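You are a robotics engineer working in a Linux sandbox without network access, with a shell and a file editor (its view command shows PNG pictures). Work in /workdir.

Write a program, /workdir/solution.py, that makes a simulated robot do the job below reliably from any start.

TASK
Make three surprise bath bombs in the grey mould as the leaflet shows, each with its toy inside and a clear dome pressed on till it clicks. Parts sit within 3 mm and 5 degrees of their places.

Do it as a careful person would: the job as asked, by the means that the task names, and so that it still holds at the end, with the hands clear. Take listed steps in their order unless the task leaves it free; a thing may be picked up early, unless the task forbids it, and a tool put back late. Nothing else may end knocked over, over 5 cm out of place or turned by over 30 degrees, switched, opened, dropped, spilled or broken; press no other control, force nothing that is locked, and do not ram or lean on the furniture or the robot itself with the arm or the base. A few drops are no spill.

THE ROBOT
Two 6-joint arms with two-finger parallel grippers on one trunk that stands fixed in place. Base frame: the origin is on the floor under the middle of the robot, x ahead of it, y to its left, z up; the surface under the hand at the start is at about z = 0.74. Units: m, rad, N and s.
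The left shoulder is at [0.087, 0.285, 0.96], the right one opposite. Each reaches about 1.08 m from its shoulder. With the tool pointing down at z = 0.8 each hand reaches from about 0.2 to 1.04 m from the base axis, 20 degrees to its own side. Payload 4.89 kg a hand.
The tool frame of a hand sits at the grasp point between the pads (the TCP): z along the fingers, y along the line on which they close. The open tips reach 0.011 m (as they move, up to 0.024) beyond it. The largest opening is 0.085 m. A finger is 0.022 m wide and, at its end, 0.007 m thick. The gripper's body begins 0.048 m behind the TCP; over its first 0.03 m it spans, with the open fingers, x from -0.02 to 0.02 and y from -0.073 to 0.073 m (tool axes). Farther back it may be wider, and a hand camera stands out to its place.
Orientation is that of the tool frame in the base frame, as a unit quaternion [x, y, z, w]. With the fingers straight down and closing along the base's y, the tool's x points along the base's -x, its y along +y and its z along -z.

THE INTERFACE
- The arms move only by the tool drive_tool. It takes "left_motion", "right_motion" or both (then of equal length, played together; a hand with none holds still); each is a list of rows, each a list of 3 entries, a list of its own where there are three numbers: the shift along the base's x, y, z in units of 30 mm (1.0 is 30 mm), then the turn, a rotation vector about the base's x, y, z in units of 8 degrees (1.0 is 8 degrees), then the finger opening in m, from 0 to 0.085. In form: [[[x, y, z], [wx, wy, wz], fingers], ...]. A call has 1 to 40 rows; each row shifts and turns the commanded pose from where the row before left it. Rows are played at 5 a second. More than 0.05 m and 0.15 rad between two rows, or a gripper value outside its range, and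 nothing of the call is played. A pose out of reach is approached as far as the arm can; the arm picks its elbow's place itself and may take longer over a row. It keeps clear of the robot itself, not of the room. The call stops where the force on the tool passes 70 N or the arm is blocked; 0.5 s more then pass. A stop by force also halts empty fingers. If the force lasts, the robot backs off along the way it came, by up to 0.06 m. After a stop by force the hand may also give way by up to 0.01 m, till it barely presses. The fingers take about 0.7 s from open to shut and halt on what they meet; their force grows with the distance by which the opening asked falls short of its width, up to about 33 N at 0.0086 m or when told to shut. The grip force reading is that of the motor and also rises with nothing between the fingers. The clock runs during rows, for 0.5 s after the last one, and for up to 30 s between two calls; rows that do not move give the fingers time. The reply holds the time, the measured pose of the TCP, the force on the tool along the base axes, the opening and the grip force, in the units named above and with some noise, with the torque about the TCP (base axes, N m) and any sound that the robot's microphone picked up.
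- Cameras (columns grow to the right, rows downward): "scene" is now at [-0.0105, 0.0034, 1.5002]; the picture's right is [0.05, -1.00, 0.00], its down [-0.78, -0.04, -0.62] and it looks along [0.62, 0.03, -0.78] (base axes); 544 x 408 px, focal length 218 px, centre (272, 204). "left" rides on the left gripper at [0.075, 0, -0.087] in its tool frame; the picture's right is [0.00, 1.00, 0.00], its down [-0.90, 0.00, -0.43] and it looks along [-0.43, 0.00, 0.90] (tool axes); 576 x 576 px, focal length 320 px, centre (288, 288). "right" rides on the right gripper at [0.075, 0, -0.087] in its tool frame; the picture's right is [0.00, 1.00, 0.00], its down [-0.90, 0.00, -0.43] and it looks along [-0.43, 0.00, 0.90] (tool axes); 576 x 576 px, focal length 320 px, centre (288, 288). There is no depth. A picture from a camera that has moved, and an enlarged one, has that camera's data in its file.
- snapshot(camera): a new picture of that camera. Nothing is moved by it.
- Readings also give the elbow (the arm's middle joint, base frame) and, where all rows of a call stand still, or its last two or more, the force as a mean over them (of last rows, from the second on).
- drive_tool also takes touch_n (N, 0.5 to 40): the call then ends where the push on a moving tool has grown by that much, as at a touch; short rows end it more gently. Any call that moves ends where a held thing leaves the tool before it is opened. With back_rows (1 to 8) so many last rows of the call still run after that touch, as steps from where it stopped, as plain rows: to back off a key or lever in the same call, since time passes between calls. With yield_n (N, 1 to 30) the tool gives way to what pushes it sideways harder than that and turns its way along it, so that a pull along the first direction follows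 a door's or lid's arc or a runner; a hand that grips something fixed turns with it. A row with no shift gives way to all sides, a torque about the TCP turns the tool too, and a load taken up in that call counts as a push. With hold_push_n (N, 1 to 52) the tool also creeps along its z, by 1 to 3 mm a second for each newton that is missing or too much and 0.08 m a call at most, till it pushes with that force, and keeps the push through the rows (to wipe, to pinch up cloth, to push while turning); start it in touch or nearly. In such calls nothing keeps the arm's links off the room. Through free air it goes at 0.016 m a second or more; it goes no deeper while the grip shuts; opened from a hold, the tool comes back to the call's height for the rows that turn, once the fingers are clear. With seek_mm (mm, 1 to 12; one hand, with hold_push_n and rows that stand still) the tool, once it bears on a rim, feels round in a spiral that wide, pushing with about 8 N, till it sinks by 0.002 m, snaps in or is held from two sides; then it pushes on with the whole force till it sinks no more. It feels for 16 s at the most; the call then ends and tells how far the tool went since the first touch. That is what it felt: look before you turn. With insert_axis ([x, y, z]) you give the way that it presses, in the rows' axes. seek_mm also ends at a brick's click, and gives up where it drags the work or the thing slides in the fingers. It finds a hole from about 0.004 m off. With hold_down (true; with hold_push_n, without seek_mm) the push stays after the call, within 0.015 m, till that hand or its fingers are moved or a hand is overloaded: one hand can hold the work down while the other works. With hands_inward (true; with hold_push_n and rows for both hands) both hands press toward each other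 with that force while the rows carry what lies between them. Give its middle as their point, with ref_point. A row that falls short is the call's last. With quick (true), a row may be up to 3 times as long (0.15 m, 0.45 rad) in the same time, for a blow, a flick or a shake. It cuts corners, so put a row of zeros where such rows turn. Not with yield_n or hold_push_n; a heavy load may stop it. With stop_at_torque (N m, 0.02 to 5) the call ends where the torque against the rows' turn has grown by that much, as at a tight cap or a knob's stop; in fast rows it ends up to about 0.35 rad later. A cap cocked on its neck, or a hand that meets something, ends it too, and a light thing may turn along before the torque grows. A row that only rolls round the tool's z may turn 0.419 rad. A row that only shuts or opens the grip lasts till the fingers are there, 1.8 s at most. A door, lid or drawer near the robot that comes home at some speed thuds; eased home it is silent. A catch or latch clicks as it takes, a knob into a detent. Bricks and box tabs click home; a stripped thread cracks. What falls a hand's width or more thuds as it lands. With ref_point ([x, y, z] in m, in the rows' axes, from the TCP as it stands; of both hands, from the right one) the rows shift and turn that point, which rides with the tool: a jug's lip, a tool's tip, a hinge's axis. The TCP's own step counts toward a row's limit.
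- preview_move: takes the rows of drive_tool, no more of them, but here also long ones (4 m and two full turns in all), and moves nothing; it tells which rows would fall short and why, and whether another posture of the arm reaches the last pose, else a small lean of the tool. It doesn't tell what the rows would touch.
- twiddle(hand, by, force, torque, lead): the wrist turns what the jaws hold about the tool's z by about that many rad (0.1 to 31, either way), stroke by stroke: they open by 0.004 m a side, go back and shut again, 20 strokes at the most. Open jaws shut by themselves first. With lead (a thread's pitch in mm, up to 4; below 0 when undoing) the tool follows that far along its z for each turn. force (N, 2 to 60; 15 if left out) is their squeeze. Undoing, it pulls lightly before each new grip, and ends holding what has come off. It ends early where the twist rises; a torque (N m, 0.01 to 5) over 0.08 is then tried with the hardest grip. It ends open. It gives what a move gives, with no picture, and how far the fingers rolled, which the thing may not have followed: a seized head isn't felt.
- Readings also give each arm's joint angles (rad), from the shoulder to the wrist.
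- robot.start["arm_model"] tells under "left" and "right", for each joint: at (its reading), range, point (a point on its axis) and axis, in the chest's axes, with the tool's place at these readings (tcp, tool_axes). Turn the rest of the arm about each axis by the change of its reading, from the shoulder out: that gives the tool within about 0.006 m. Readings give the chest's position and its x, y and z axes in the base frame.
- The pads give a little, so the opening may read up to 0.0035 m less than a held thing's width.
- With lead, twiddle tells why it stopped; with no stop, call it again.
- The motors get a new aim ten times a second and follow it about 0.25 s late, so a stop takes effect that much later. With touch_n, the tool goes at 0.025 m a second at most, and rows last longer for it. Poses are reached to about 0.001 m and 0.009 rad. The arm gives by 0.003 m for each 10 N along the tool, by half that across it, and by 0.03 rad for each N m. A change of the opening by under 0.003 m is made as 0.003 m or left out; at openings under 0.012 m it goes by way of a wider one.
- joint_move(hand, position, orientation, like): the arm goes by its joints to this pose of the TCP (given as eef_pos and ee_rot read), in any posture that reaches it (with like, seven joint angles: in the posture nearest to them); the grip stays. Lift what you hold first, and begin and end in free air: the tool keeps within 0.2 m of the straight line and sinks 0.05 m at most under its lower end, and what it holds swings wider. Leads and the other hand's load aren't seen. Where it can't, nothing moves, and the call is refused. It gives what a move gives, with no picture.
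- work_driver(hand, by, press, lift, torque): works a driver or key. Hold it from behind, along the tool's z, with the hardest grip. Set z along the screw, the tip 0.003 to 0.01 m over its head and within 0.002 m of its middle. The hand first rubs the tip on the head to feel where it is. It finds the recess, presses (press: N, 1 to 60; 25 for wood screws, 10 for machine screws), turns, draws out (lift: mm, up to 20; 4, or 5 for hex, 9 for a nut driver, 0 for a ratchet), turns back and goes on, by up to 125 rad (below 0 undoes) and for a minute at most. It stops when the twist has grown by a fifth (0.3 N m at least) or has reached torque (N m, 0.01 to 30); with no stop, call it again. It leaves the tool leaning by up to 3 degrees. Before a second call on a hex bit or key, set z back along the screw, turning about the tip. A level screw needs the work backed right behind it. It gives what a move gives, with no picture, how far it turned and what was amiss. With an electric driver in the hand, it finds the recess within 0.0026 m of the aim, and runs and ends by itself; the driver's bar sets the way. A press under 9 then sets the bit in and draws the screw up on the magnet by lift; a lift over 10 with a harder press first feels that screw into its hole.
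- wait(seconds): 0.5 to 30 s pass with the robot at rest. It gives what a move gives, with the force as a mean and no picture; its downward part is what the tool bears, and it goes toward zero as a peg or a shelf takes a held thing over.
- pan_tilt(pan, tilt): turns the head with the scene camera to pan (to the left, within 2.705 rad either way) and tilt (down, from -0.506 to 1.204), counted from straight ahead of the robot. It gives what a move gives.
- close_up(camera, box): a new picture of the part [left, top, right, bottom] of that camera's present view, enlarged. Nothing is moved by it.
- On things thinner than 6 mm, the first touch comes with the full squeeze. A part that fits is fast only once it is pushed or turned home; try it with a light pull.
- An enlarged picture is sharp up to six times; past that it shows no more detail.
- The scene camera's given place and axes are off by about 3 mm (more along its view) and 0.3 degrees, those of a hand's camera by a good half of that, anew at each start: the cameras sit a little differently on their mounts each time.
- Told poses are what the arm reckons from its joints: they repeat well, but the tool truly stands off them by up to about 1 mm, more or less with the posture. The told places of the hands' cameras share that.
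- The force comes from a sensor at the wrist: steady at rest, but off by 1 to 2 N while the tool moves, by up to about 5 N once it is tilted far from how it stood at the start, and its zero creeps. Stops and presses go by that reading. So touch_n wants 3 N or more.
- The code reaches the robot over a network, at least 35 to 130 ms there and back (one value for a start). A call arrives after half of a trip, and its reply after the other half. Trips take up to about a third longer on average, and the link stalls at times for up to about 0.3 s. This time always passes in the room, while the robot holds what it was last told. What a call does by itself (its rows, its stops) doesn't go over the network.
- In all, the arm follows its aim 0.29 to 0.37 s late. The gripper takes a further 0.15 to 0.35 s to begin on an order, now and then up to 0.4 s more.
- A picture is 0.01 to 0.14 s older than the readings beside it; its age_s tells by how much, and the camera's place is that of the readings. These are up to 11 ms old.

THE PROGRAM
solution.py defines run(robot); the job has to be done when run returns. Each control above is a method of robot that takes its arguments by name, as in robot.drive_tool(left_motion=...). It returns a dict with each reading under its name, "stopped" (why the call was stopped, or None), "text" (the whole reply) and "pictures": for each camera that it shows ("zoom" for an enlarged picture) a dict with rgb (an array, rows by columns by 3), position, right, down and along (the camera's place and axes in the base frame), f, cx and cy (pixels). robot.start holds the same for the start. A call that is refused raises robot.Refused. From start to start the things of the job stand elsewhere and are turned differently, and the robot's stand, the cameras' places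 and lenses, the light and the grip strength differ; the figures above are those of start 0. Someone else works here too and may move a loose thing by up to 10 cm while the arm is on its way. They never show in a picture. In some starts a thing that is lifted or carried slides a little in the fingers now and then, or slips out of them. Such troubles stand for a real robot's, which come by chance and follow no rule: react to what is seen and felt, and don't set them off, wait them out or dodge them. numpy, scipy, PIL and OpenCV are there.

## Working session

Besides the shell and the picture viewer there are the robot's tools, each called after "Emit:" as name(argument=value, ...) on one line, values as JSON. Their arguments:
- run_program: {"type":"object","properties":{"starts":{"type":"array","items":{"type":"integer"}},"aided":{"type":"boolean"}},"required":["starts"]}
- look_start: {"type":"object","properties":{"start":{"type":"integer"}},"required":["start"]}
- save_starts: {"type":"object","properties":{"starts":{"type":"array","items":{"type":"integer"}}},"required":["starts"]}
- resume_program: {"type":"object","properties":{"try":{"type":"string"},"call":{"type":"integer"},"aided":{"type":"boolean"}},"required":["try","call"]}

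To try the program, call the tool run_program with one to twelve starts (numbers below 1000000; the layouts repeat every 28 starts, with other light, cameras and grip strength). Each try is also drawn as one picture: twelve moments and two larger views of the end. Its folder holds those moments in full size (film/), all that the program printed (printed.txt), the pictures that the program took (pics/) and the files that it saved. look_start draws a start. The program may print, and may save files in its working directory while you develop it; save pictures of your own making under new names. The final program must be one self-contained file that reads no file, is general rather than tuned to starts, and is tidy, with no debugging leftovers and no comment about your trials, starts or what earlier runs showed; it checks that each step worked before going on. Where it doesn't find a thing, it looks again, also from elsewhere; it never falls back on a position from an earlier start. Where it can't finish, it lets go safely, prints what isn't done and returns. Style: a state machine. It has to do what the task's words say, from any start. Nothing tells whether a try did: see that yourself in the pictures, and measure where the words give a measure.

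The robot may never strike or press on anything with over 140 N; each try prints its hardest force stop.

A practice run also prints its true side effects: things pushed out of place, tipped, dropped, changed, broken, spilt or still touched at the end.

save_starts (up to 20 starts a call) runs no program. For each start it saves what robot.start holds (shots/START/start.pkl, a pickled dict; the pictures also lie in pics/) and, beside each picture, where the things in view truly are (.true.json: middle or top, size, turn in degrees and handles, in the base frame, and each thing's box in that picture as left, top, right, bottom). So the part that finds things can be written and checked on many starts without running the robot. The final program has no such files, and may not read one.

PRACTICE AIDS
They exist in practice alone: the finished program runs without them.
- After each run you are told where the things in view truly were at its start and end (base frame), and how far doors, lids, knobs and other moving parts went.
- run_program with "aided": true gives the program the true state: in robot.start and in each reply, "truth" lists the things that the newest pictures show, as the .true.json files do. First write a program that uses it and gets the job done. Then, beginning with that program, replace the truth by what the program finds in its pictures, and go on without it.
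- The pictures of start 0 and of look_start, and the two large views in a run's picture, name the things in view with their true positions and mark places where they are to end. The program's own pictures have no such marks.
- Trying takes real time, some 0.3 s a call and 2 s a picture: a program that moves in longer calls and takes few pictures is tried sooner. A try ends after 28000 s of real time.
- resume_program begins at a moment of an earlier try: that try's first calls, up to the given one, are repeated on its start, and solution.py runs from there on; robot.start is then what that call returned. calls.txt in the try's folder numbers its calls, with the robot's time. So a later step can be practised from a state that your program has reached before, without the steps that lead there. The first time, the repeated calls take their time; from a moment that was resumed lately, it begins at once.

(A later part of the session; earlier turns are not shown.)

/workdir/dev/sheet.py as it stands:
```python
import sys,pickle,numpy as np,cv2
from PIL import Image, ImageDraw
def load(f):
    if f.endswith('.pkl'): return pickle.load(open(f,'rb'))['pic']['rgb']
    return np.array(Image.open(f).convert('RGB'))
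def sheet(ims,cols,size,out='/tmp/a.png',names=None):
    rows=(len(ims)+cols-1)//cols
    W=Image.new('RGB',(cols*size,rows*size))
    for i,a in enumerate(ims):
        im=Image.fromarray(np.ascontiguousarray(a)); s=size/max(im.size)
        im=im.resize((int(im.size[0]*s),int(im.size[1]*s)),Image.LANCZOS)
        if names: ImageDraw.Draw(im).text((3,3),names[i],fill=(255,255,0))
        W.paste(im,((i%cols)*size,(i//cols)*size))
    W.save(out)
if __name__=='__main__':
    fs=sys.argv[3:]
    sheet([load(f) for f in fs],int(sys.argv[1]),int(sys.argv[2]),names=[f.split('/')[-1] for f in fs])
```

Emit:
run_program(starts=[1,2,3,4,5,6,7,8,9,10,11,12], aided=true)

```text
start 1: the program ran to its end; ended at 72 s after 70 calls; force stops 0; side effects: none; picture: runs/011_start1/film.png
truly, at the start (base frame, m): three cup mould middle [0.62, 0.031, 0.749], turned -89.0 degrees; lower shell middle [0.615, 0.338, 0.761], turned 45.0 degrees; tiny toy duck middle [0.472, -0.181, 0.758], turned -75.0 degrees; upper shell middle [0.498, 0.17, 0.752], turned -124.0 degrees; lower shell middle [0.483, 0.428, 0.761], turned -14.0 degrees; tiny toy fish middle [0.635, -0.13, 0.758], turned 127.0 degrees; upper shell middle [0.599, 0.226, 0.759], turned -75.0 degrees; lower shell middle [0.486, 0.306, 0.761], turned 150.0 degrees; tiny toy frog middle [0.475, -0.314, 0.758], turned 104.0 degrees; upper shell middle [0.636, 0.424, 0.759], turned -114.0 degrees; mould dome middle [0.46, -0.117, 0.769], turned 102.0 degrees; mould dome middle [0.635, -0.239, 0.773], turned 163.0 degrees; mould dome middle [0.61, -0.343, 0.773], turned -90.0 degrees; shell board middle [0.565, 0.338, 0.744], turned -90.0 degrees; kitchen scale tare button middle [0.717,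 0.44, 0.759], slid to -0.0 (shut 0.0, open 0.002); toy and dome board middle [0.57, -0.255, 0.744], turned -90.0 degrees
truly, at the end (base frame, m): three cup mould middle [0.62, 0.031, 0.749], turned -89.0 degrees; lower shell middle [0.615, 0.338, 0.761], turned 45.0 degrees; tiny toy duck middle [0.472, -0.181, 0.758], turned -75.0 degrees; upper shell middle [0.498, 0.17, 0.752], turned -124.0 degrees; lower shell middle [0.483, 0.428, 0.761], turned -14.0 degrees; tiny toy fish middle [0.635, -0.13, 0.758], turned 127.0 degrees; upper shell middle [0.599, 0.226, 0.759], turned -75.0 degrees; lower shell middle [0.486, 0.306, 0.761], turned 150.0 degrees; tiny toy frog middle [0.475, -0.314, 0.758], turned 104.0 degrees; upper shell middle [0.636, 0.424, 0.759], turned -114.0 degrees; mould dome middle [0.46, -0.117, 0.769], turned 102.0 degrees; mould dome middle [0.635, -0.239, 0.773], turned 163.0 degrees; mould dome middle [0.61, -0.343, 0.773], turned -90.0 degrees; shell board middle [0.565, 0.338, 0.744], turned -90.0 degrees; toy and dome board middle [0.57, -0.255, 0.744], turned -90.0 degrees; kitchen scale tare button middle [0.717, 0.44, 0.759], slid to -0.0 (shut 0.0, open 0.002)
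truly, parts that move: kitchen scale tare button slides from 0 (shut) to 2 (open) mm: -0 at the start, -0 to -0 on the way, -0 at the end
39

start 2: the program crashed; ended at 3 s after 4 calls; force stops 0; side effects: none; picture: runs/011_start2/film.png
truly, at the start (base frame, m): three cup mould middle [0.543, -0.018, 0.749], turned -84.0 degrees; lower shell middle [0.476, 0.187, 0.761], turned -90.0 degrees; tiny toy duck middle [0.625, -0.321, 0.752], turned 3.0 degrees; upper shell middle [0.578, 0.29, 0.759], turned 122.0 degrees; lower shell middle [0.534, 0.373, 0.761], turned 38.0 degrees; tiny toy fish middle [0.482, -0.379, 0.758], turned -118.0 degrees; upper shell middle [0.561, 0.184, 0.759], turned -172.0 degrees; lower shell middle [0.495, 0.294, 0.761], turned -76.0 degrees; tiny toy frog middle [0.464, -0.208, 0.758], turned -81.0 degrees; upper shell middle [0.426, 0.128, 0.752], turned -42.0 degrees; mould dome middle [0.526, -0.207, 0.773], turned 95.0 degrees; mould dome middle [0.466, -0.305, 0.773], turned 165.0 degrees; mould dome middle [0.554, -0.406, 0.773], turned -86.0 degrees; kitchen scale tare button middle [0.667, 0.39, 0.759], slid to -0.0 (shut 0.0, open 0.002); kitchen scale middle [0.753, 0.445, 0.749], turned -90.0 degrees; leaflet middle [0.732, -0.01, 0.873], turned -90.0 degrees
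truly, at the end (base frame, m): three cup mould middle [0.543, -0.018, 0.749], turned -84.0 degrees; lower shell middle [0.476, 0.187, 0.761], turned -90.0 degrees; tiny toy duck middle [0.625, -0.321, 0.752], turned 3.0 degrees; upper shell middle [0.578, 0.29, 0.759], turned 122.0 degrees; lower shell middle [0.534, 0.373, 0.761], turned 38.0 degrees; tiny toy fish middle [0.482, -0.379, 0.758], turned -118.0 degrees; upper shell middle [0.561, 0.184, 0.759], turned -172.0 degrees; lower shell middle [0.495, 0.294, 0.761], turned -76.0 degrees; tiny toy frog middle [0.464, -0.208, 0.758], turned -81.0 degrees; upper shell middle [0.426, 0.128, 0.752], turned -42.0 degrees; mould dome middle [0.526, -0.207, 0.773], turned 95.0 degrees; mould dome middle [0.466, -0.305, 0.773], turned 165.0 degrees; mould dome middle [0.554, -0.406, 0.773], turned -86.0 degrees; measuring jug middle [0.715, -0.425, 0.812], turned -90.0 degrees; toy and dome board middle [0.508, -0.321, 0.744], turned -86.0 degrees; kitchen scale tare button middle [0.667, 0.39, 0.759], slid to -0.0 (shut 0.0, open 0.002)
truly, parts that move: kitchen scale tare button slides from 0 (shut) to 2 (open) mm: -0 at the start, -0 to -0 on the way, -0 at the end
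Traceback (most recent call last):
  File "solution.py", line 63, in run
    b=[t for t in seen.values() if 'board' in t['name'] and t['centre'][1]*sg>0][0]['centre']
      ~~~~~~~~~~~~~~~~~~~~~~~~~~~~~~~~~~~~~~~~~~~~~~~~~~~~~~~~~~~~~~~~~~~~~~~~~~^^^
IndexError: list index out of range

start 3: the program ran to its end; ended at 81 s after 70 calls; force stops 0; side effects: none; picture: runs/011_start3/film.png
truly, at the start (base frame, m): three cup mould middle [0.629, -0.038, 0.749], turned -90.0 degrees; lower shell middle [0.567, 0.164, 0.761], turned -92.0 degrees; tiny toy duck middle [0.561, -0.415, 0.758], turned 27.0 degrees; upper shell middle [0.707, 0.25, 0.759], turned -126.0 degrees; lower shell middle [0.557, 0.317, 0.761], turned -101.0 degrees; tiny toy fish middle [0.5, -0.458, 0.748], turned 144.0 degrees; upper shell middle [0.665, 0.154, 0.759], turned 75.0 degrees; lower shell middle [0.57, 0.249, 0.761], turned -92.0 degrees; tiny toy frog middle [0.711, -0.441, 0.758], turned 113.0 degrees; upper shell middle [0.663, 0.331, 0.759], turned -92.0 degrees; mould dome middle [0.537, -0.289, 0.773], turned -41.0 degrees; mould dome middle [0.677, -0.36, 0.773], turned 58.0 degrees; mould dome middle [0.669, -0.245, 0.773], turned 172.0 degrees; kitchen scale tare button middle [0.767, 0.34, 0.759], slid to -0.0 (shut 0.0, open 0.002); shell board middle [0.615, 0.247, 0.744], turned -92.0 degrees; kitchen scale middle [0.853, 0.395, 0.749], turned -90.0 degrees
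truly, at the end (base frame, m): three cup mould middle [0.629, -0.038, 0.749], turned -90.0 degrees; lower shell middle [0.567, 0.164, 0.761], turned -92.0 degrees; tiny toy duck middle [0.561, -0.415, 0.758], turned 27.0 degrees; upper shell middle [0.707, 0.25, 0.759], turned -126.0 degrees; lower shell middle [0.557, 0.317, 0.761], turned -101.0 degrees; tiny toy fish middle [0.5, -0.458, 0.748], turned 144.0 degrees; upper shell middle [0.665, 0.154, 0.759], turned 75.0 degrees; lower shell middle [0.57, 0.249, 0.761], turned -92.0 degrees; tiny toy frog middle [0.711, -0.441, 0.758], turned 113.0 degrees; upper shell middle [0.663, 0.331, 0.759], turned -92.0 degrees; mould dome middle [0.537, -0.289, 0.773], turned -41.0 degrees; mould dome middle [0.677, -0.36, 0.773], turned 58.0 degrees; mould dome middle [0.669, -0.245, 0.773], turned 172.0 degrees; toy and dome board middle [0.616, -0.363, 0.744], turned -89.0 degrees; shell board middle [0.615, 0.247, 0.744], turned -92.0 degrees; kitchen scale tare button middle [0.767, 0.34, 0.759], slid to -0.0 (shut 0.0, open 0.002)
truly, parts that move: kitchen scale tare button slides from 0 (shut) to 2 (open) mm: -0 at the start, -0 to -0 on the way, -0 at the end
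39

start 4: the program ran to its end; ended at 78 s after 70 calls; force stops 0; side effects: none; picture: runs/011_start4/film.png
truly, at the start (base frame, m): three cup mould middle [0.657, -0.004, 0.749], turned 119.0 degrees; lower shell middle [0.625, 0.2, 0.761], turned -90.0 degrees; tiny toy duck middle [0.731, -0.186, 0.758], turned -117.0 degrees; upper shell middle [0.763, 0.271, 0.759], turned 35.0 degrees; lower shell middle [0.59, 0.382, 0.761], turned 62.0 degrees; tiny toy fish middle [0.645, -0.253, 0.758], turned -2.0 degrees; upper shell middle [0.715, 0.2, 0.759], turned -90.0 degrees; lower shell middle [0.674, 0.293, 0.761], turned 67.0 degrees; tiny toy frog middle [0.566, -0.217, 0.758], turned 116.0 degrees; upper shell middle [0.703, 0.378, 0.759], turned 148.0 degrees; mould dome middle [0.539, -0.286, 0.768], turned -105.0 degrees; mould dome middle [0.751, -0.316, 0.773], turned -91.0 degrees; mould dome middle [0.702, -0.391, 0.773], turned -91.0 degrees; shell board middle [0.67, 0.285, 0.744], turned -90.0 degrees; kitchen scale tare button middle [0.817, 0.39, 0.759], slid to -0.0 (shut 0.0, open 0.002); toy and dome board middle [0.664, -0.303, 0.744], turned -91.0 degrees
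truly, at the end (base frame, m): three cup mould middle [0.657, -0.004, 0.749], turned 119.0 degrees; lower shell middle [0.625, 0.2, 0.761], turned -90.0 degrees; upper shell middle [0.763, 0.271, 0.759], turned 35.0 degrees; lower shell middle [0.59, 0.382, 0.761], turned 62.0 degrees; tiny toy fish middle [0.645, -0.253, 0.758], turned -2.0 degrees; upper shell middle [0.715, 0.2, 0.759], turned -90.0 degrees; lower shell middle [0.674, 0.293, 0.761], turned 67.0 degrees; tiny toy frog middle [0.566, -0.217, 0.758], turned 116.0 degrees; upper shell middle [0.703, 0.378, 0.759], turned 148.0 degrees; mould dome middle [0.539, -0.286, 0.768], turned -105.0 degrees; mould dome middle [0.751, -0.316, 0.773], turned -91.0 degrees; mould dome middle [0.702, -0.391, 0.773], turned -91.0 degrees; toy and dome board middle [0.664, -0.303, 0.744], turned -91.0 degrees; shell board middle [0.67, 0.285, 0.744], turned -90.0 degrees; kitchen scale tare button middle [0.817, 0.39, 0.759], slid to -0.0 (shut 0.0, open 0.002)
truly, parts that move: kitchen scale tare button slides from 0 (shut) to 2 (open) mm: -0 at the start, -0 to -0 on the way, -0 at the end
39

start 5: the program ran to its end; ended at 77 s after 70 calls; force stops 0; side effects: none; picture: runs/011_start5/film.png
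truly, at the start (base frame, m): three cup mould middle [0.664, 0.051, 0.749], turned -123.0 degrees; lower shell middle [0.584, 0.248, 0.761], turned -96.0 degrees; tiny toy duck middle [0.557, -0.192, 0.758], turned 164.0 degrees; upper shell middle [0.732, 0.35, 0.759], turned 61.0 degrees; lower shell middle [0.603, 0.417, 0.761], turned -88.0 degrees; tiny toy fish middle [0.619, -0.264, 0.758], turned 4.0 degrees; upper shell middle [0.699, 0.25, 0.759], turned -88.0 degrees; lower shell middle [0.587, 0.346, 0.761], turned -146.0 degrees; tiny toy frog middle [0.65, -0.356, 0.758], turned -75.0 degrees; upper shell middle [0.693, 0.42, 0.759], turned -88.0 degrees; mould dome middle [0.638, -0.17, 0.773], turned -45.0 degrees; mould dome middle [0.694, -0.263, 0.773], turned -87.0 degrees; mould dome middle [0.735, -0.342, 0.773], turned 62.0 degrees; shell board middle [0.651, 0.334, 0.744], turned -88.0 degrees; toy and dome board middle [0.654, -0.265, 0.744], turned -87.0 degrees; kitchen scale tare button middle [0.817, 0.44, 0.759], slid to -0.0 (shut 0.0, open 0.002)
truly, at the end (base frame, m): three cup mould middle [0.664, 0.051, 0.749], turned -123.0 degrees; lower shell middle [0.584, 0.248, 0.761], turned -96.0 degrees; tiny toy duck middle [0.557, -0.192, 0.758], turned 164.0 degrees; upper shell middle [0.732, 0.35, 0.759], turned 61.0 degrees; lower shell middle [0.603, 0.417, 0.761], turned -88.0 degrees; tiny toy fish middle [0.619, -0.264, 0.758], turned 4.0 degrees; upper shell middle [0.699, 0.25, 0.759], turned -88.0 degrees; lower shell middle [0.587, 0.346, 0.761], turned -146.0 degrees; tiny toy frog middle [0.65, -0.356, 0.758], turned -75.0 degrees; upper shell middle [0.693, 0.42, 0.759], turned -88.0 degrees; mould dome middle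 [0.638, -0.17, 0.773], turned -45.0 degrees; mould dome middle [0.694, -0.263, 0.773], turned -87.0 degrees; mould dome middle [0.735, -0.342, 0.773], turned 62.0 degrees; shell board middle [0.651, 0.334, 0.744], turned -88.0 degrees; toy and dome board middle [0.654, -0.265, 0.744], turned -87.0 degrees; kitchen scale tare button middle [0.817, 0.44, 0.759], slid to -0.0 (shut 0.0, open 0.002)
truly, parts that move: kitchen scale tare button slides from 0 (shut) to 2 (open) mm: -0 at the start, -0 to -0 on the way, -0 at the end
39

start 6: the program ran to its end; ended at 71 s after 70 calls; force stops 0; side effects: none; picture: runs/011_start6/film.png
truly, at the start (base frame, m): three cup mould middle [0.64, 0.09, 0.749], turned -90.0 degrees; lower shell middle [0.531, 0.304, 0.761], turned 117.0 degrees; tiny toy duck middle [0.645, -0.055, 0.752], turned 90.0 degrees; upper shell middle [0.665, 0.385, 0.759], turned -90.0 degrees; lower shell middle [0.511, 0.486, 0.758], turned 70.0 degrees; tiny toy fish middle [0.561, -0.097, 0.758], turned 4.0 degrees; upper shell middle [0.676, 0.256, 0.759], turned -173.0 degrees; lower shell middle [0.525, 0.217, 0.754], turned 143.0 degrees; tiny toy frog middle [0.738, -0.28, 0.749], turned 102.0 degrees; upper shell middle [0.612, 0.451, 0.759], turned -106.0 degrees; mould dome middle [0.67, -0.152, 0.773], turned 55.0 degrees; mould dome middle [0.542, -0.157, 0.773], turned 179.0 degrees; mould dome middle [0.65, -0.299, 0.773], turned -89.0 degrees; shell board middle [0.62, 0.385, 0.744], turned -90.0 degrees; kitchen scale tare button middle [0.767, 0.49, 0.759], slid to -0.0 (shut 0.0, open 0.002); toy and dome board middle [0.609, -0.212, 0.744], turned -89.0 degrees
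truly, at the end (base frame, m): three cup mould middle [0.64, 0.09, 0.749], turned -90.0 degrees; lower shell middle [0.531, 0.304, 0.761], turned 117.0 degrees; tiny toy duck middle [0.645, -0.055, 0.752], turned 90.0 degrees; upper shell middle [0.665, 0.385, 0.759], turned -90.0 degrees; lower shell middle [0.511, 0.486, 0.758], turned 70.0 degrees; tiny toy fish middle [0.561, -0.097, 0.758], turned 4.0 degrees; upper shell middle [0.676, 0.256, 0.759], turned -173.0 degrees; lower shell middle [0.525, 0.217, 0.754], turned 143.0 degrees; tiny toy frog middle [0.738, -0.28, 0.749], turned 102.0 degrees; upper shell middle [0.612, 0.451, 0.759], turned -106.0 degrees; mould dome middle [0.67, -0.152, 0.773], turned 55.0 degrees; mould dome middle [0.542, -0.157, 0.773], turned 179.0 degrees; mould dome middle [0.65, -0.299, 0.773], turned -89.0 degrees; shell board middle [0.62, 0.385, 0.744], turned -90.0 degrees; toy and dome board middle [0.609, -0.212, 0.744], turned -89.0 degrees; kitchen scale tare button middle [0.767, 0.49, 0.759], slid to -0.0 (shut 0.0, open 0.002)
truly, parts that move: kitchen scale tare button slides from 0 (shut) to 2 (open) mm: -0 at the start, -0 to -0 on the way, -0 at the end
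39

start 7: the program ran to its end; ended at 74 s after 70 calls; force stops 0; side effects: none; picture: runs/011_start7/film.png
truly, at the start (base frame, m): three cup mould middle [0.673, -0.053, 0.749], turned 82.0 degrees; lower shell middle [0.576, 0.15, 0.761], turned -103.0 degrees; tiny toy duck middle [0.587, -0.361, 0.758], turned 134.0 degrees; upper shell middle [0.683, 0.22, 0.759], turned -19.0 degrees; lower shell middle [0.625, 0.32, 0.761], turned -90.0 degrees; tiny toy fish middle [0.603, -0.308, 0.758], turned 10.0 degrees; upper shell middle [0.715, 0.15, 0.759], turned -90.0 degrees; lower shell middle [0.592, 0.232, 0.761], turned 167.0 degrees; tiny toy frog middle [0.561, -0.284, 0.758], turned 114.0 degrees; upper shell middle [0.727, 0.306, 0.759], turned -144.0 degrees; mould dome middle [0.676, -0.243, 0.773], turned -39.0 degrees; mould dome middle [0.672, -0.341, 0.773], turned -51.0 degrees; mould dome middle [0.707, -0.444, 0.773], turned -171.0 degrees; shell board middle [0.67, 0.235, 0.744], turned -90.0 degrees; kitchen scale tare button middle [0.817, 0.34, 0.759], slid to -0.0 (shut 0.0, open 0.002); kitchen scale middle [0.903, 0.395, 0.749], turned -90.0 degrees
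truly, at the end (base frame, m): three cup mould middle [0.673, -0.053, 0.749], turned 82.0 degrees; lower shell middle [0.576, 0.15, 0.761], turned -103.0 degrees; tiny toy duck middle [0.587, -0.361, 0.758], turned 134.0 degrees; upper shell middle [0.683, 0.22, 0.759], turned -19.0 degrees; lower shell middle [0.625, 0.32, 0.761], turned -90.0 degrees; tiny toy fish middle [0.603, -0.308, 0.758], turned 10.0 degrees; upper shell middle [0.715, 0.15, 0.759], turned -90.0 degrees; lower shell middle [0.592, 0.232, 0.761], turned 167.0 degrees; tiny toy frog middle [0.561, -0.284, 0.758], turned 114.0 degrees; upper shell middle [0.727, 0.306, 0.759], turned -144.0 degrees; mould dome middle [0.676, -0.243, 0.773], turned -39.0 degrees; mould dome middle [0.672, -0.341, 0.773], turned -51.0 degrees; mould dome middle [0.707, -0.444, 0.773], turned -171.0 degrees; toy and dome board middle [0.656, -0.354, 0.744], turned -92.0 degrees; shell board middle [0.67, 0.235, 0.744], turned -90.0 degrees; kitchen scale tare button middle [0.817, 0.34, 0.759], slid to -0.0 (shut 0.0, open 0.002)
truly, parts that move: kitchen scale tare button slides from 0 (shut) to 2 (open) mm: -0 at the start, -0 to -0 on the way, -0 at the end
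39

start 8: the program ran to its end; ended at 78 s after 70 calls; force stops 0; side effects: none; picture: runs/011_start8/film.png
truly, at the start (base frame, m): three cup mould middle [0.527, 0.053, 0.749], turned -98.0 degrees; lower shell middle [0.51, 0.266, 0.761], turned -94.0 degrees; tiny toy duck middle [0.457, -0.343, 0.75], turned 69.0 degrees; upper shell middle [0.585, 0.349, 0.759], turned -30.0 degrees; lower shell middle [0.503, 0.433, 0.761], turned -180.0 degrees; tiny toy fish middle [0.479, -0.234, 0.758], turned 138.0 degrees; upper shell middle [0.6, 0.259, 0.759], turned -94.0 degrees; lower shell middle [0.516, 0.351, 0.761], turned -94.0 degrees; tiny toy frog middle [0.455, -0.121, 0.75], turned -99.0 degrees; upper shell middle [0.583, 0.431, 0.759], turned 111.0 degrees; mould dome middle [0.525, -0.142, 0.773], turned -11.0 degrees; mould dome middle [0.61, -0.255, 0.773], turned -90.0 degrees; mould dome middle [0.594, -0.337, 0.773], turned -177.0 degrees; shell board middle [0.561, 0.347, 0.744], turned -94.0 degrees; toy and dome board middle [0.57, -0.255, 0.744], turned -90.0 degrees; measuring jug middle [0.765, -0.375, 0.812], turned -90.0 degrees
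truly, at the end (base frame, m): three cup mould middle [0.527, 0.053, 0.749], turned -98.0 degrees; lower shell middle [0.51, 0.266, 0.761], turned -94.0 degrees; tiny toy duck middle [0.457, -0.343, 0.75], turned 69.0 degrees; upper shell middle [0.585, 0.349, 0.759], turned -30.0 degrees; lower shell middle [0.503, 0.433, 0.761], turned -180.0 degrees; tiny toy fish middle [0.479, -0.234, 0.758], turned 138.0 degrees; upper shell middle [0.6, 0.259, 0.759], turned -94.0 degrees; lower shell middle [0.516, 0.351, 0.761], turned -94.0 degrees; tiny toy frog middle [0.455, -0.121, 0.75], turned -99.0 degrees; upper shell middle [0.583, 0.431, 0.759], turned 111.0 degrees; mould dome middle [0.525, -0.142, 0.773], turned -11.0 degrees; mould dome middle [0.61, -0.255, 0.773], turned -90.0 degrees; mould dome middle [0.594, -0.337, 0.773], turned -177.0 degrees; shell board middle [0.561, 0.347, 0.744], turned -94.0 degrees; toy and dome board middle [0.57, -0.255, 0.744], turned -90.0 degrees; kitchen scale tare button middle [0.717, 0.44, 0.759], slid to -0.0 (shut 0.0, open 0.002)
truly, parts that move: kitchen scale tare button slides from 0 (shut) to 2 (open) mm: -0 at the start, -0 to -0 on the way, -0 at the end
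39

start 9: the program ran to its end; ended at 82 s after 70 calls; force stops 0; side effects: none; picture: runs/011_start9/film.png
truly, at the start (base frame, m): three cup mould middle [0.566, -0.112, 0.749], turned 105.0 degrees; lower shell middle [0.54, 0.079, 0.761], turned 5.0 degrees; tiny toy duck middle [0.507, -0.273, 0.75], turned -2.0 degrees; upper shell middle [0.648, 0.177, 0.759], turned -89.0 degrees; lower shell middle [0.598, 0.259, 0.761], turned 11.0 degrees; tiny toy fish middle [0.539, -0.504, 0.758], turned 130.0 degrees; upper shell middle [0.724, 0.191, 0.759], turned 1.0 degrees; lower shell middle [0.571, 0.166, 0.761], turned 138.0 degrees; tiny toy frog middle [0.69, -0.251, 0.75], turned -44.0 degrees; upper shell middle [0.689, 0.057, 0.759], turned 91.0 degrees; mould dome middle [0.66, -0.317, 0.773], turned -90.0 degrees; mould dome middle [0.66, -0.405, 0.773], turned -90.0 degrees; mould dome middle [0.547, -0.377, 0.773], turned 133.0 degrees; shell board middle [0.62, 0.185, 0.744], turned -90.0 degrees; toy and dome board middle [0.62, -0.405, 0.744], turned -90.0 degrees; kitchen scale tare button middle [0.767, 0.29, 0.759], slid to -0.0 (shut 0.0, open 0.002)
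truly, at the end (base frame, m): three cup mould middle [0.566, -0.112, 0.749], turned 105.0 degrees; lower shell middle [0.54, 0.079, 0.761], turned 5.0 degrees; tiny toy duck middle [0.507, -0.273, 0.75], turned -2.0 degrees; upper shell middle [0.648, 0.177, 0.759], turned -89.0 degrees; lower shell middle [0.598, 0.259, 0.761], turned 11.0 degrees; tiny toy fish middle [0.539, -0.504, 0.758], turned 130.0 degrees; upper shell middle [0.724, 0.191, 0.759], turned 1.0 degrees; lower shell middle [0.571, 0.166, 0.761], turned 138.0 degrees; tiny toy frog middle [0.69, -0.251, 0.75], turned -44.0 degrees; upper shell middle [0.689, 0.057, 0.759], turned 91.0 degrees; mould dome middle [0.66, -0.317, 0.773], turned -90.0 degrees; mould dome middle [0.66, -0.405, 0.773], turned -90.0 degrees; mould dome middle [0.547, -0.377, 0.773], turned 133.0 degrees; toy and dome board middle [0.62, -0.405, 0.744], turned -90.0 degrees; shell board middle [0.62, 0.185, 0.744], turned -90.0 degrees; measuring jug middle [0.815, -0.525, 0.812], turned -90.0 degrees
truly, parts that move: kitchen scale tare button slides from 0 (shut) to 2 (open) mm: -0 at the start, -0 to -0 on the way, -0 at the end
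39

start 10: the program ran to its end; ended at 74 s after 70 calls; force stops 0; side effects: none; picture: runs/011_start10/film.png
truly, at the start (base frame, m): three cup mould middle [0.625, -0.081, 0.749], turned 90.0 degrees; lower shell middle [0.575, 0.15, 0.761], turned -90.0 degrees; tiny toy duck middle [0.599, -0.377, 0.758], turned 139.0 degrees; upper shell middle [0.663, 0.172, 0.759], turned 176.0 degrees; lower shell middle [0.521, 0.334, 0.761], turned -48.0 degrees; tiny toy fish middle [0.562, -0.334, 0.758], turned 73.0 degrees; upper shell middle [0.664, 0.091, 0.757], turned -126.0 degrees; lower shell middle [0.563, 0.219, 0.761], turned 163.0 degrees; tiny toy frog middle [0.552, -0.398, 0.758], turned -166.0 degrees; upper shell middle [0.665, 0.32, 0.759], turned -90.0 degrees; mould dome middle [0.66, -0.267, 0.773], turned -90.0 degrees; mould dome middle [0.66, -0.355, 0.773], turned -90.0 degrees; mould dome middle [0.668, -0.456, 0.773], turned -58.0 degrees; shell board middle [0.62, 0.235, 0.744], turned -90.0 degrees; toy and dome board middle [0.62, -0.355, 0.744], turned -90.0 degrees; measuring jug middle [0.815, -0.475, 0.812], turned -90.0 degrees
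truly, at the end (base frame, m): three cup mould middle [0.625, -0.081, 0.749], turned 90.0 degrees; lower shell middle [0.575, 0.15, 0.761], turned -90.0 degrees; tiny toy duck middle [0.599, -0.377, 0.758], turned 139.0 degrees; upper shell middle [0.663, 0.172, 0.759], turned 176.0 degrees; lower shell middle [0.521, 0.334, 0.761], turned -48.0 degrees; tiny toy fish middle [0.562, -0.334, 0.758], turned 73.0 degrees; upper shell middle [0.664, 0.091, 0.757], turned -126.0 degrees; lower shell middle [0.563, 0.219, 0.761], turned 163.0 degrees; tiny toy frog middle [0.552, -0.398, 0.758], turned -166.0 degrees; upper shell middle [0.665, 0.32, 0.759], turned -90.0 degrees; mould dome middle [0.66, -0.267, 0.773], turned -90.0 degrees; mould dome middle [0.66, -0.355, 0.773], turned -90.0 degrees; mould dome middle [0.668, -0.456, 0.773], turned -58.0 degrees; toy and dome board middle [0.62, -0.355, 0.744], turned -90.0 degrees; shell board middle [0.62, 0.235, 0.744], turned -90.0 degrees; kitchen scale tare button middle [0.767, 0.34, 0.759], slid to -0.0 (shut 0.0, open 0.002)
truly, parts that move: kitchen scale tare button slides from 0 (shut) to 2 (open) mm: -0 at the start, -0 to -0 on the way, -0 at the end
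39

start 11: the program ran to its end; ended at 75 s after 70 calls; force stops 0; side effects: none; picture: runs/011_start11/film.png
truly, at the start (base frame, m): three cup mould middle [0.714, -0.009, 0.749], turned -91.0 degrees; lower shell middle [0.593, 0.196, 0.761], turned 79.0 degrees; tiny toy duck middle [0.589, -0.405, 0.758], turned -57.0 degrees; upper shell middle [0.741, 0.276, 0.759], turned -30.0 degrees; lower shell middle [0.625, 0.37, 0.761], turned -90.0 degrees; tiny toy fish middle [0.781, -0.262, 0.75], turned -69.0 degrees; upper shell middle [0.694, 0.182, 0.759], turned 8.0 degrees; lower shell middle [0.574, 0.278, 0.761], turned -69.0 degrees; tiny toy frog middle [0.586, -0.14, 0.75], turned -175.0 degrees; upper shell middle [0.715, 0.37, 0.759], turned -90.0 degrees; mould dome middle [0.656, -0.187, 0.773], turned -6.0 degrees; mould dome middle [0.71, -0.305, 0.773], turned -90.0 degrees; mould dome middle [0.606, -0.328, 0.773], turned -177.0 degrees; toy and dome board middle [0.67, -0.305, 0.744], turned -90.0 degrees; shell board middle [0.67, 0.285, 0.744], turned -90.0 degrees; measuring jug middle [0.865, -0.425, 0.812], turned -90.0 degrees
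truly, at the end (base frame, m): three cup mould middle [0.714, -0.009, 0.749], turned -91.0 degrees; lower shell middle [0.593, 0.196, 0.761], turned 79.0 degrees; tiny toy duck middle [0.589, -0.405, 0.758], turned -57.0 degrees; upper shell middle [0.741, 0.276, 0.759], turned -30.0 degrees; lower shell middle [0.625, 0.37, 0.761], turned -90.0 degrees; tiny toy fish middle [0.781, -0.262, 0.75], turned -69.0 degrees; upper shell middle [0.694, 0.182, 0.759], turned 8.0 degrees; lower shell middle [0.574, 0.278, 0.761], turned -69.0 degrees; tiny toy frog middle [0.586, -0.14, 0.75], turned -175.0 degrees; upper shell middle [0.715, 0.37, 0.759], turned -90.0 degrees; mould dome middle [0.656, -0.187, 0.773], turned -6.0 degrees; mould dome middle [0.71, -0.305, 0.773], turned -90.0 degrees; mould dome middle [0.606, -0.328, 0.773], turned -177.0 degrees; toy and dome board middle [0.67, -0.305, 0.744], turned -90.0 degrees; shell board middle [0.67, 0.285, 0.744], turned -90.0 degrees; kitchen scale tare button middle [0.817, 0.39, 0.759], slid to -0.0 (shut 0.0, open 0.002)
truly, parts that move: kitchen scale tare button slides from 0 (shut) to 2 (open) mm: -0 at the start, -0 to -0 on the way, -0 at the end
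39

start 12: the program ran to its end; ended at 78 s after 70 calls; force stops 0; side effects: none; picture: runs/011_start12/film.png
truly, at the start (base frame, m): three cup mould middle [0.704, -0.102, 0.749], turned -84.0 degrees; lower shell middle [0.634, 0.081, 0.761], turned -156.0 degrees; tiny toy duck middle [0.768, -0.491, 0.758], turned -21.0 degrees; upper shell middle [0.715, 0.185, 0.759], turned -90.0 degrees; lower shell middle [0.577, 0.283, 0.761], turned -162.0 degrees; tiny toy fish middle [0.546, -0.512, 0.748], turned 95.0 degrees; upper shell middle [0.734, 0.123, 0.759], turned -3.0 degrees; lower shell middle [0.603, 0.187, 0.761], turned -84.0 degrees; tiny toy frog middle [0.696, -0.34, 0.758], turned 109.0 degrees; upper shell middle [0.715, 0.27, 0.759], turned -90.0 degrees; mould dome middle [0.585, -0.249, 0.769], turned 140.0 degrees; mould dome middle [0.601, -0.384, 0.773], turned 99.0 degrees; mould dome middle [0.648, -0.503, 0.773], turned 98.0 degrees; shell board middle [0.67, 0.185, 0.744], turned -90.0 degrees; kitchen scale tare button middle [0.817, 0.29, 0.759], slid to -0.0 (shut 0.0, open 0.002); toy and dome board middle [0.67, -0.405, 0.744], turned -90.0 degrees
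truly, at the end (base frame, m): three cup mould middle [0.704, -0.102, 0.749], turned -84.0 degrees; lower shell middle [0.634, 0.081, 0.761], turned -156.0 degrees; tiny toy duck middle [0.768, -0.491, 0.758], turned -21.0 degrees; upper shell middle [0.715, 0.185, 0.759], turned -90.0 degrees; lower shell middle [0.577, 0.283, 0.761], turned -162.0 degrees; tiny toy fish middle [0.546, -0.512, 0.748], turned 95.0 degrees; upper shell middle [0.734, 0.123, 0.759], turned -3.0 degrees; lower shell middle [0.603, 0.187, 0.761], turned -84.0 degrees; tiny toy frog middle [0.696, -0.34, 0.758], turned 109.0 degrees; upper shell middle [0.715, 0.27, 0.759], turned -90.0 degrees; mould dome middle [0.585, -0.249, 0.769], turned 140.0 degrees; mould dome middle [0.601, -0.384, 0.773], turned 99.0 degrees; mould dome middle [0.648, -0.503, 0.773], turned 98.0 degrees; toy and dome board middle [0.67, -0.405, 0.744], turned -90.0 degrees; shell board middle [0.67, 0.185, 0.744], turned -90.0 degrees
truly, parts that move: kitchen scale tare button slides from 0 (shut) to 2 (open) mm: -0 at the start, -0 to -0 on the way, -0 at the end
39
```

```bash
cd /workdir; mkdir -p data; cp runs/010_start0/data.pkl data/0.pkl; for s in 1 3 4 5 6 7 8 9 10 11 12; do cp runs/011_start$s/data.pkl data/$s.pkl; done; du -sh data runs; df -h . | tail -1
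python3 - <<'E'
import sys,pickle; sys.path.insert(0,'dev')
from sheet import sheet
ims=[];nm=[]
for s in (0,4,6,9):
    D=pickle.load(open(f'data/{s}.pkl','rb'))
    for p in D['pics']:
        if p['tag']=='survey': ims.append(p['pic']['rgb'][::-1,::-1]); nm.append(f"{s} {p['hand']}")
sheet(ims,4,480,names=nm)
E
```

```text
447M	data
889M	runs
/dev/vda        252G  2.8G   79G   4% /
```

View /tmp/a.png

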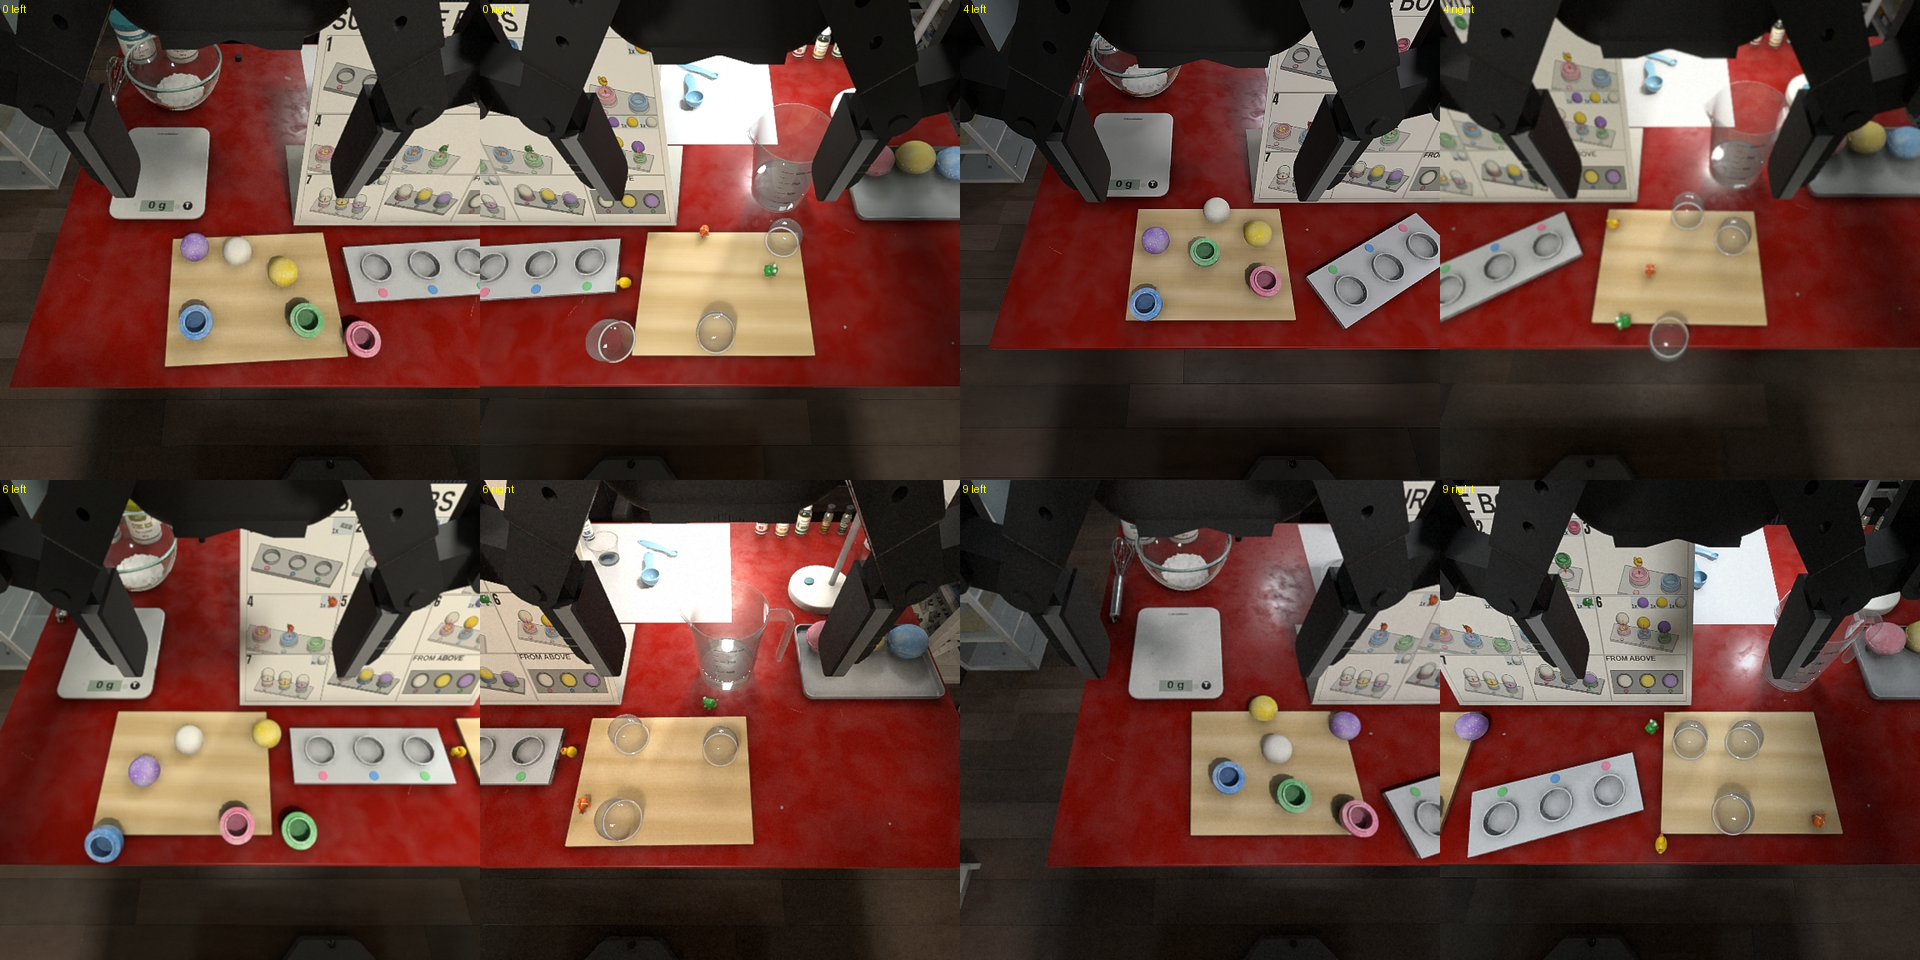

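```bash
cd /workdir; python3 - <<'E'
import sys,pickle; sys.path.insert(0,'dev')
from sheet import sheet
A=[];B=[];na=[];nb=[]
for s in (0,1,3,4,5,6,7,8,9,10,11,12):
    D=pickle.load(open(f'data/{s}.pkl','rb')); k=0
    for p in D['pics']:
        if p['tag']=='close' and 'toy' in p['thing']['name']: A.append(p['pic']['rgb'][::-1,::-1]); na.append(f"{s} {p['thing'].get('tilt')}")
        if p['tag']=='close' and 'dome' in p['thing']['name'] and k<1: B.append(p['pic']['rgb'][::-1,::-1]); nb.append(f"{s} {p['thing'].get('tilt')}"); k+=1
sheet(A,9,180,names=na); sheet(B,6,270,'/tmp/b.png',names=nb)
from PIL import Image
import numpy as np
Image.fromarray(np.vstack([np.array(Image.open('/tmp/a.png')),np.array(Image.open('/tmp/b.png'))])).save('/tmp/a.png')
E
```

```text
(no output)
```

View /tmp/a.png

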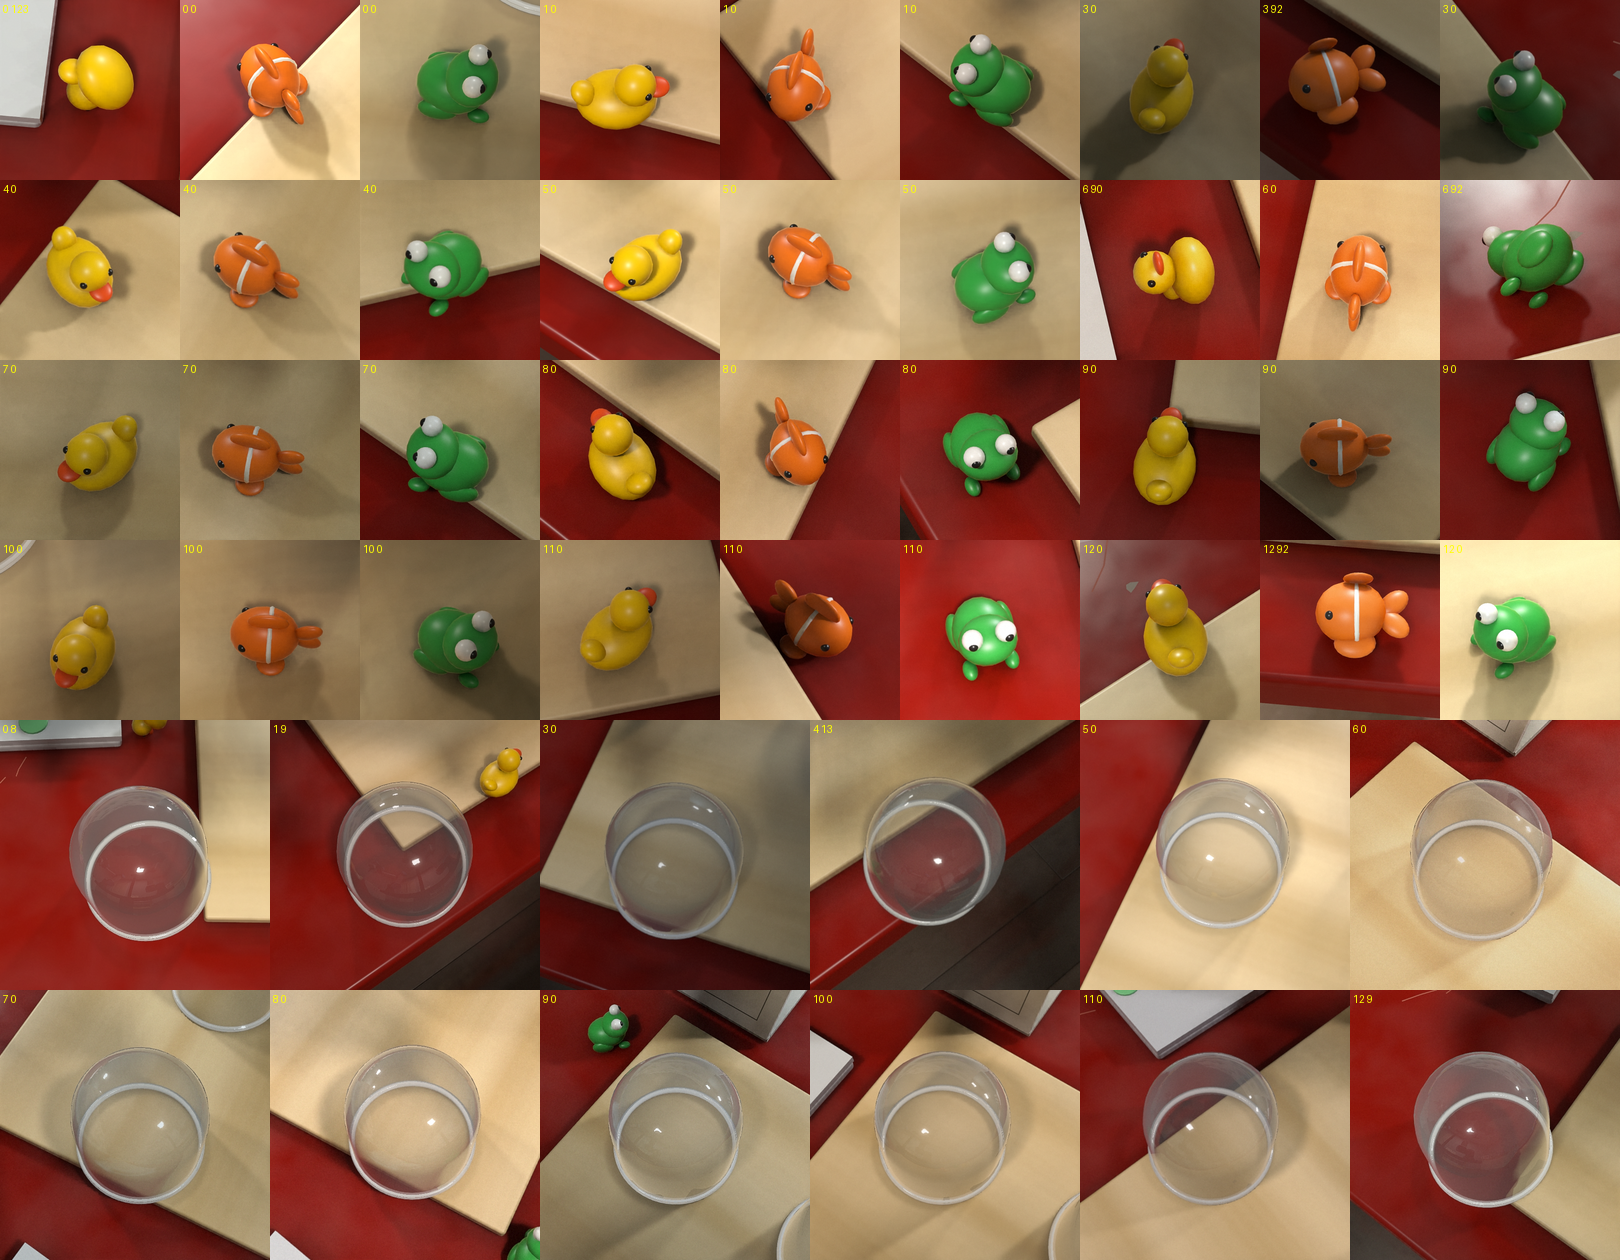

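```bash
cd /workdir; cat > /tmp/c.py <<'E'
import sys,pickle,numpy as np,cv2,collections
np.set_printoptions(precision=2,suppress=True,linewidth=170)
S=collections.defaultdict(list)
for s in (0,1,3,4,5,6,7,8,9,10,11,12):
    D=pickle.load(open(f'data/{s}.pkl','rb'))
    for p in D['pics']:
        q=p['pic']; A=np.array([q['right'],q['down'],q['along']]); f=cv2.GaussianBlur(q['rgb'].astype(np.float32)/255,(0,0),1); hsv=cv2.cvtColor(f,cv2.COLOR_RGB2HSV)
        def proj(P): c=(np.array(P)-q['position'])@A.T; return c[...,:2]/c[...,2:]*q['f']+[q['cx'],q['cy']]
        def take(nm,c,r):
            u,v=proj(c); rr=r*q['f']/np.linalg.norm(np.array(c)-q['position']); Y,X=np.mgrid[:576,:576]; m=(X-u)**2+(Y-v)**2<rr*rr
            if m.sum()>10: S[nm].append(hsv[m])
        t=p['thing']
        if p['tag']=='close':
            if 'toy' in t['name']: take(t['name'],t['centre'],0.006)
            if 'shell' in t['name']:
                take('x',t['centre'],0.02); h=S['x'].pop(); hm=np.median(h[:,0]); sm=np.median(h[:,1])
                S[t['name']+(' white' if sm<.2 else ' %d'%np.argmin([abs(hm-a) for a in(50,120,210,270,340)]))].append(h)
        if p['tag']=='mould':
            y=np.radians(t['yaw']); R=np.array([[np.cos(y),-np.sin(y),0],[np.sin(y),np.cos(y),0],[0,0,1]]); c=np.array(t['centre']); c[2]=.7515
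            for i in(-1,0,1): take('dot%d'%i,c+R@[.08*i,-.035,0],.003)
            take('plate',c+R@[.04,-.02,0],.008)
        if p['tag']=='survey':
            b=[t for t in D['things'] if 'board' in t['name'] and (t['centre'][1]>0)==(p['hand']=='left')][0]
            if p['hand']=='right': take('wood',b['centre'],.09)
            take('table',np.array(b['centre'])+[-.125,0,0],.015)
for k,v in sorted(S.items()):
    if not v: continue
    for a in v:
        if 'table' in k or k.endswith('4') or k=='dot-1': a[:,0]=(a[:,0]+180)%360-180
    m=np.array([np.percentile(a,[10,50,90],axis=0) for a in v])
    print('%-20s'%k,len(v),'hue',np.array([m[:,0,0].min(),m[:,1,0].min(),m[:,1,0].max(),m[:,2,0].max()]).round(),'sat',np.array([m[:,0,1].min(),m[:,1,1].min(),m[:,1,1].max(),m[:,2,1].max()]),'val',np.array([m[:,1,2].min(),m[:,1,2].max()]))
E
python3 /tmp/c.py
```

```text
dot-1                24 hue [-27. -27. -10.  -9.] sat [0.36 0.37 0.46 0.46] val [0.62 0.97]
dot0                 24 hue [206. 207. 211. 211.] sat [0.35 0.46 0.58 0.59] val [0.6 0.9]
dot1                 24 hue [112. 115. 136. 136.] sat [0.33 0.35 0.42 0.42] val [0.58 0.89]
lower shell 1        12 hue [106. 113. 133. 136.] sat [0.23 0.33 0.41 0.62] val [0.31 0.59]
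lower shell 2        12 hue [206. 209. 216. 218.] sat [0.29 0.44 0.54 0.79] val [0.13 0.56]
lower shell 4        12 hue [-24. -21.  -9.  -6.] sat [0.28 0.4  0.44 0.67] val [0.45 0.64]
plate                24 hue [  8.  19. 232. 241.] sat [0.   0.01 0.12 0.12] val [0.58 0.86]
table                24 hue [ 1.  2. 15. 93.] sat [0.25 0.42 0.85 0.87] val [0.29 0.63]
tiny toy duck        12 hue [20. 43. 48. 49.] sat [0.46 0.87 0.95 1.  ] val [0.34 0.94]
tiny toy fish        12 hue [19. 21. 24. 33.] sat [0.09 0.8  0.87 0.93] val [0.44 0.92]
tiny toy frog        12 hue [ 35. 114. 126. 127.] sat [0.   0.46 0.64 0.68] val [0.29 0.84]
upper shell 0        12 hue [45. 46. 52. 52.] sat [0.43 0.53 0.6  0.75] val [0.69 0.91]
upper shell 3        12 hue [256. 259. 279. 293.] sat [0.17 0.25 0.31 0.4 ] val [0.48 0.74]
upper shell white    12 hue [ 33.  35. 134. 161.] sat [0.02 0.04 0.14 0.17] val [0.47 0.89]
wood                 12 hue [33. 35. 41. 46.] sat [0.22 0.29 0.41 0.45] val [0.56 0.91]
```

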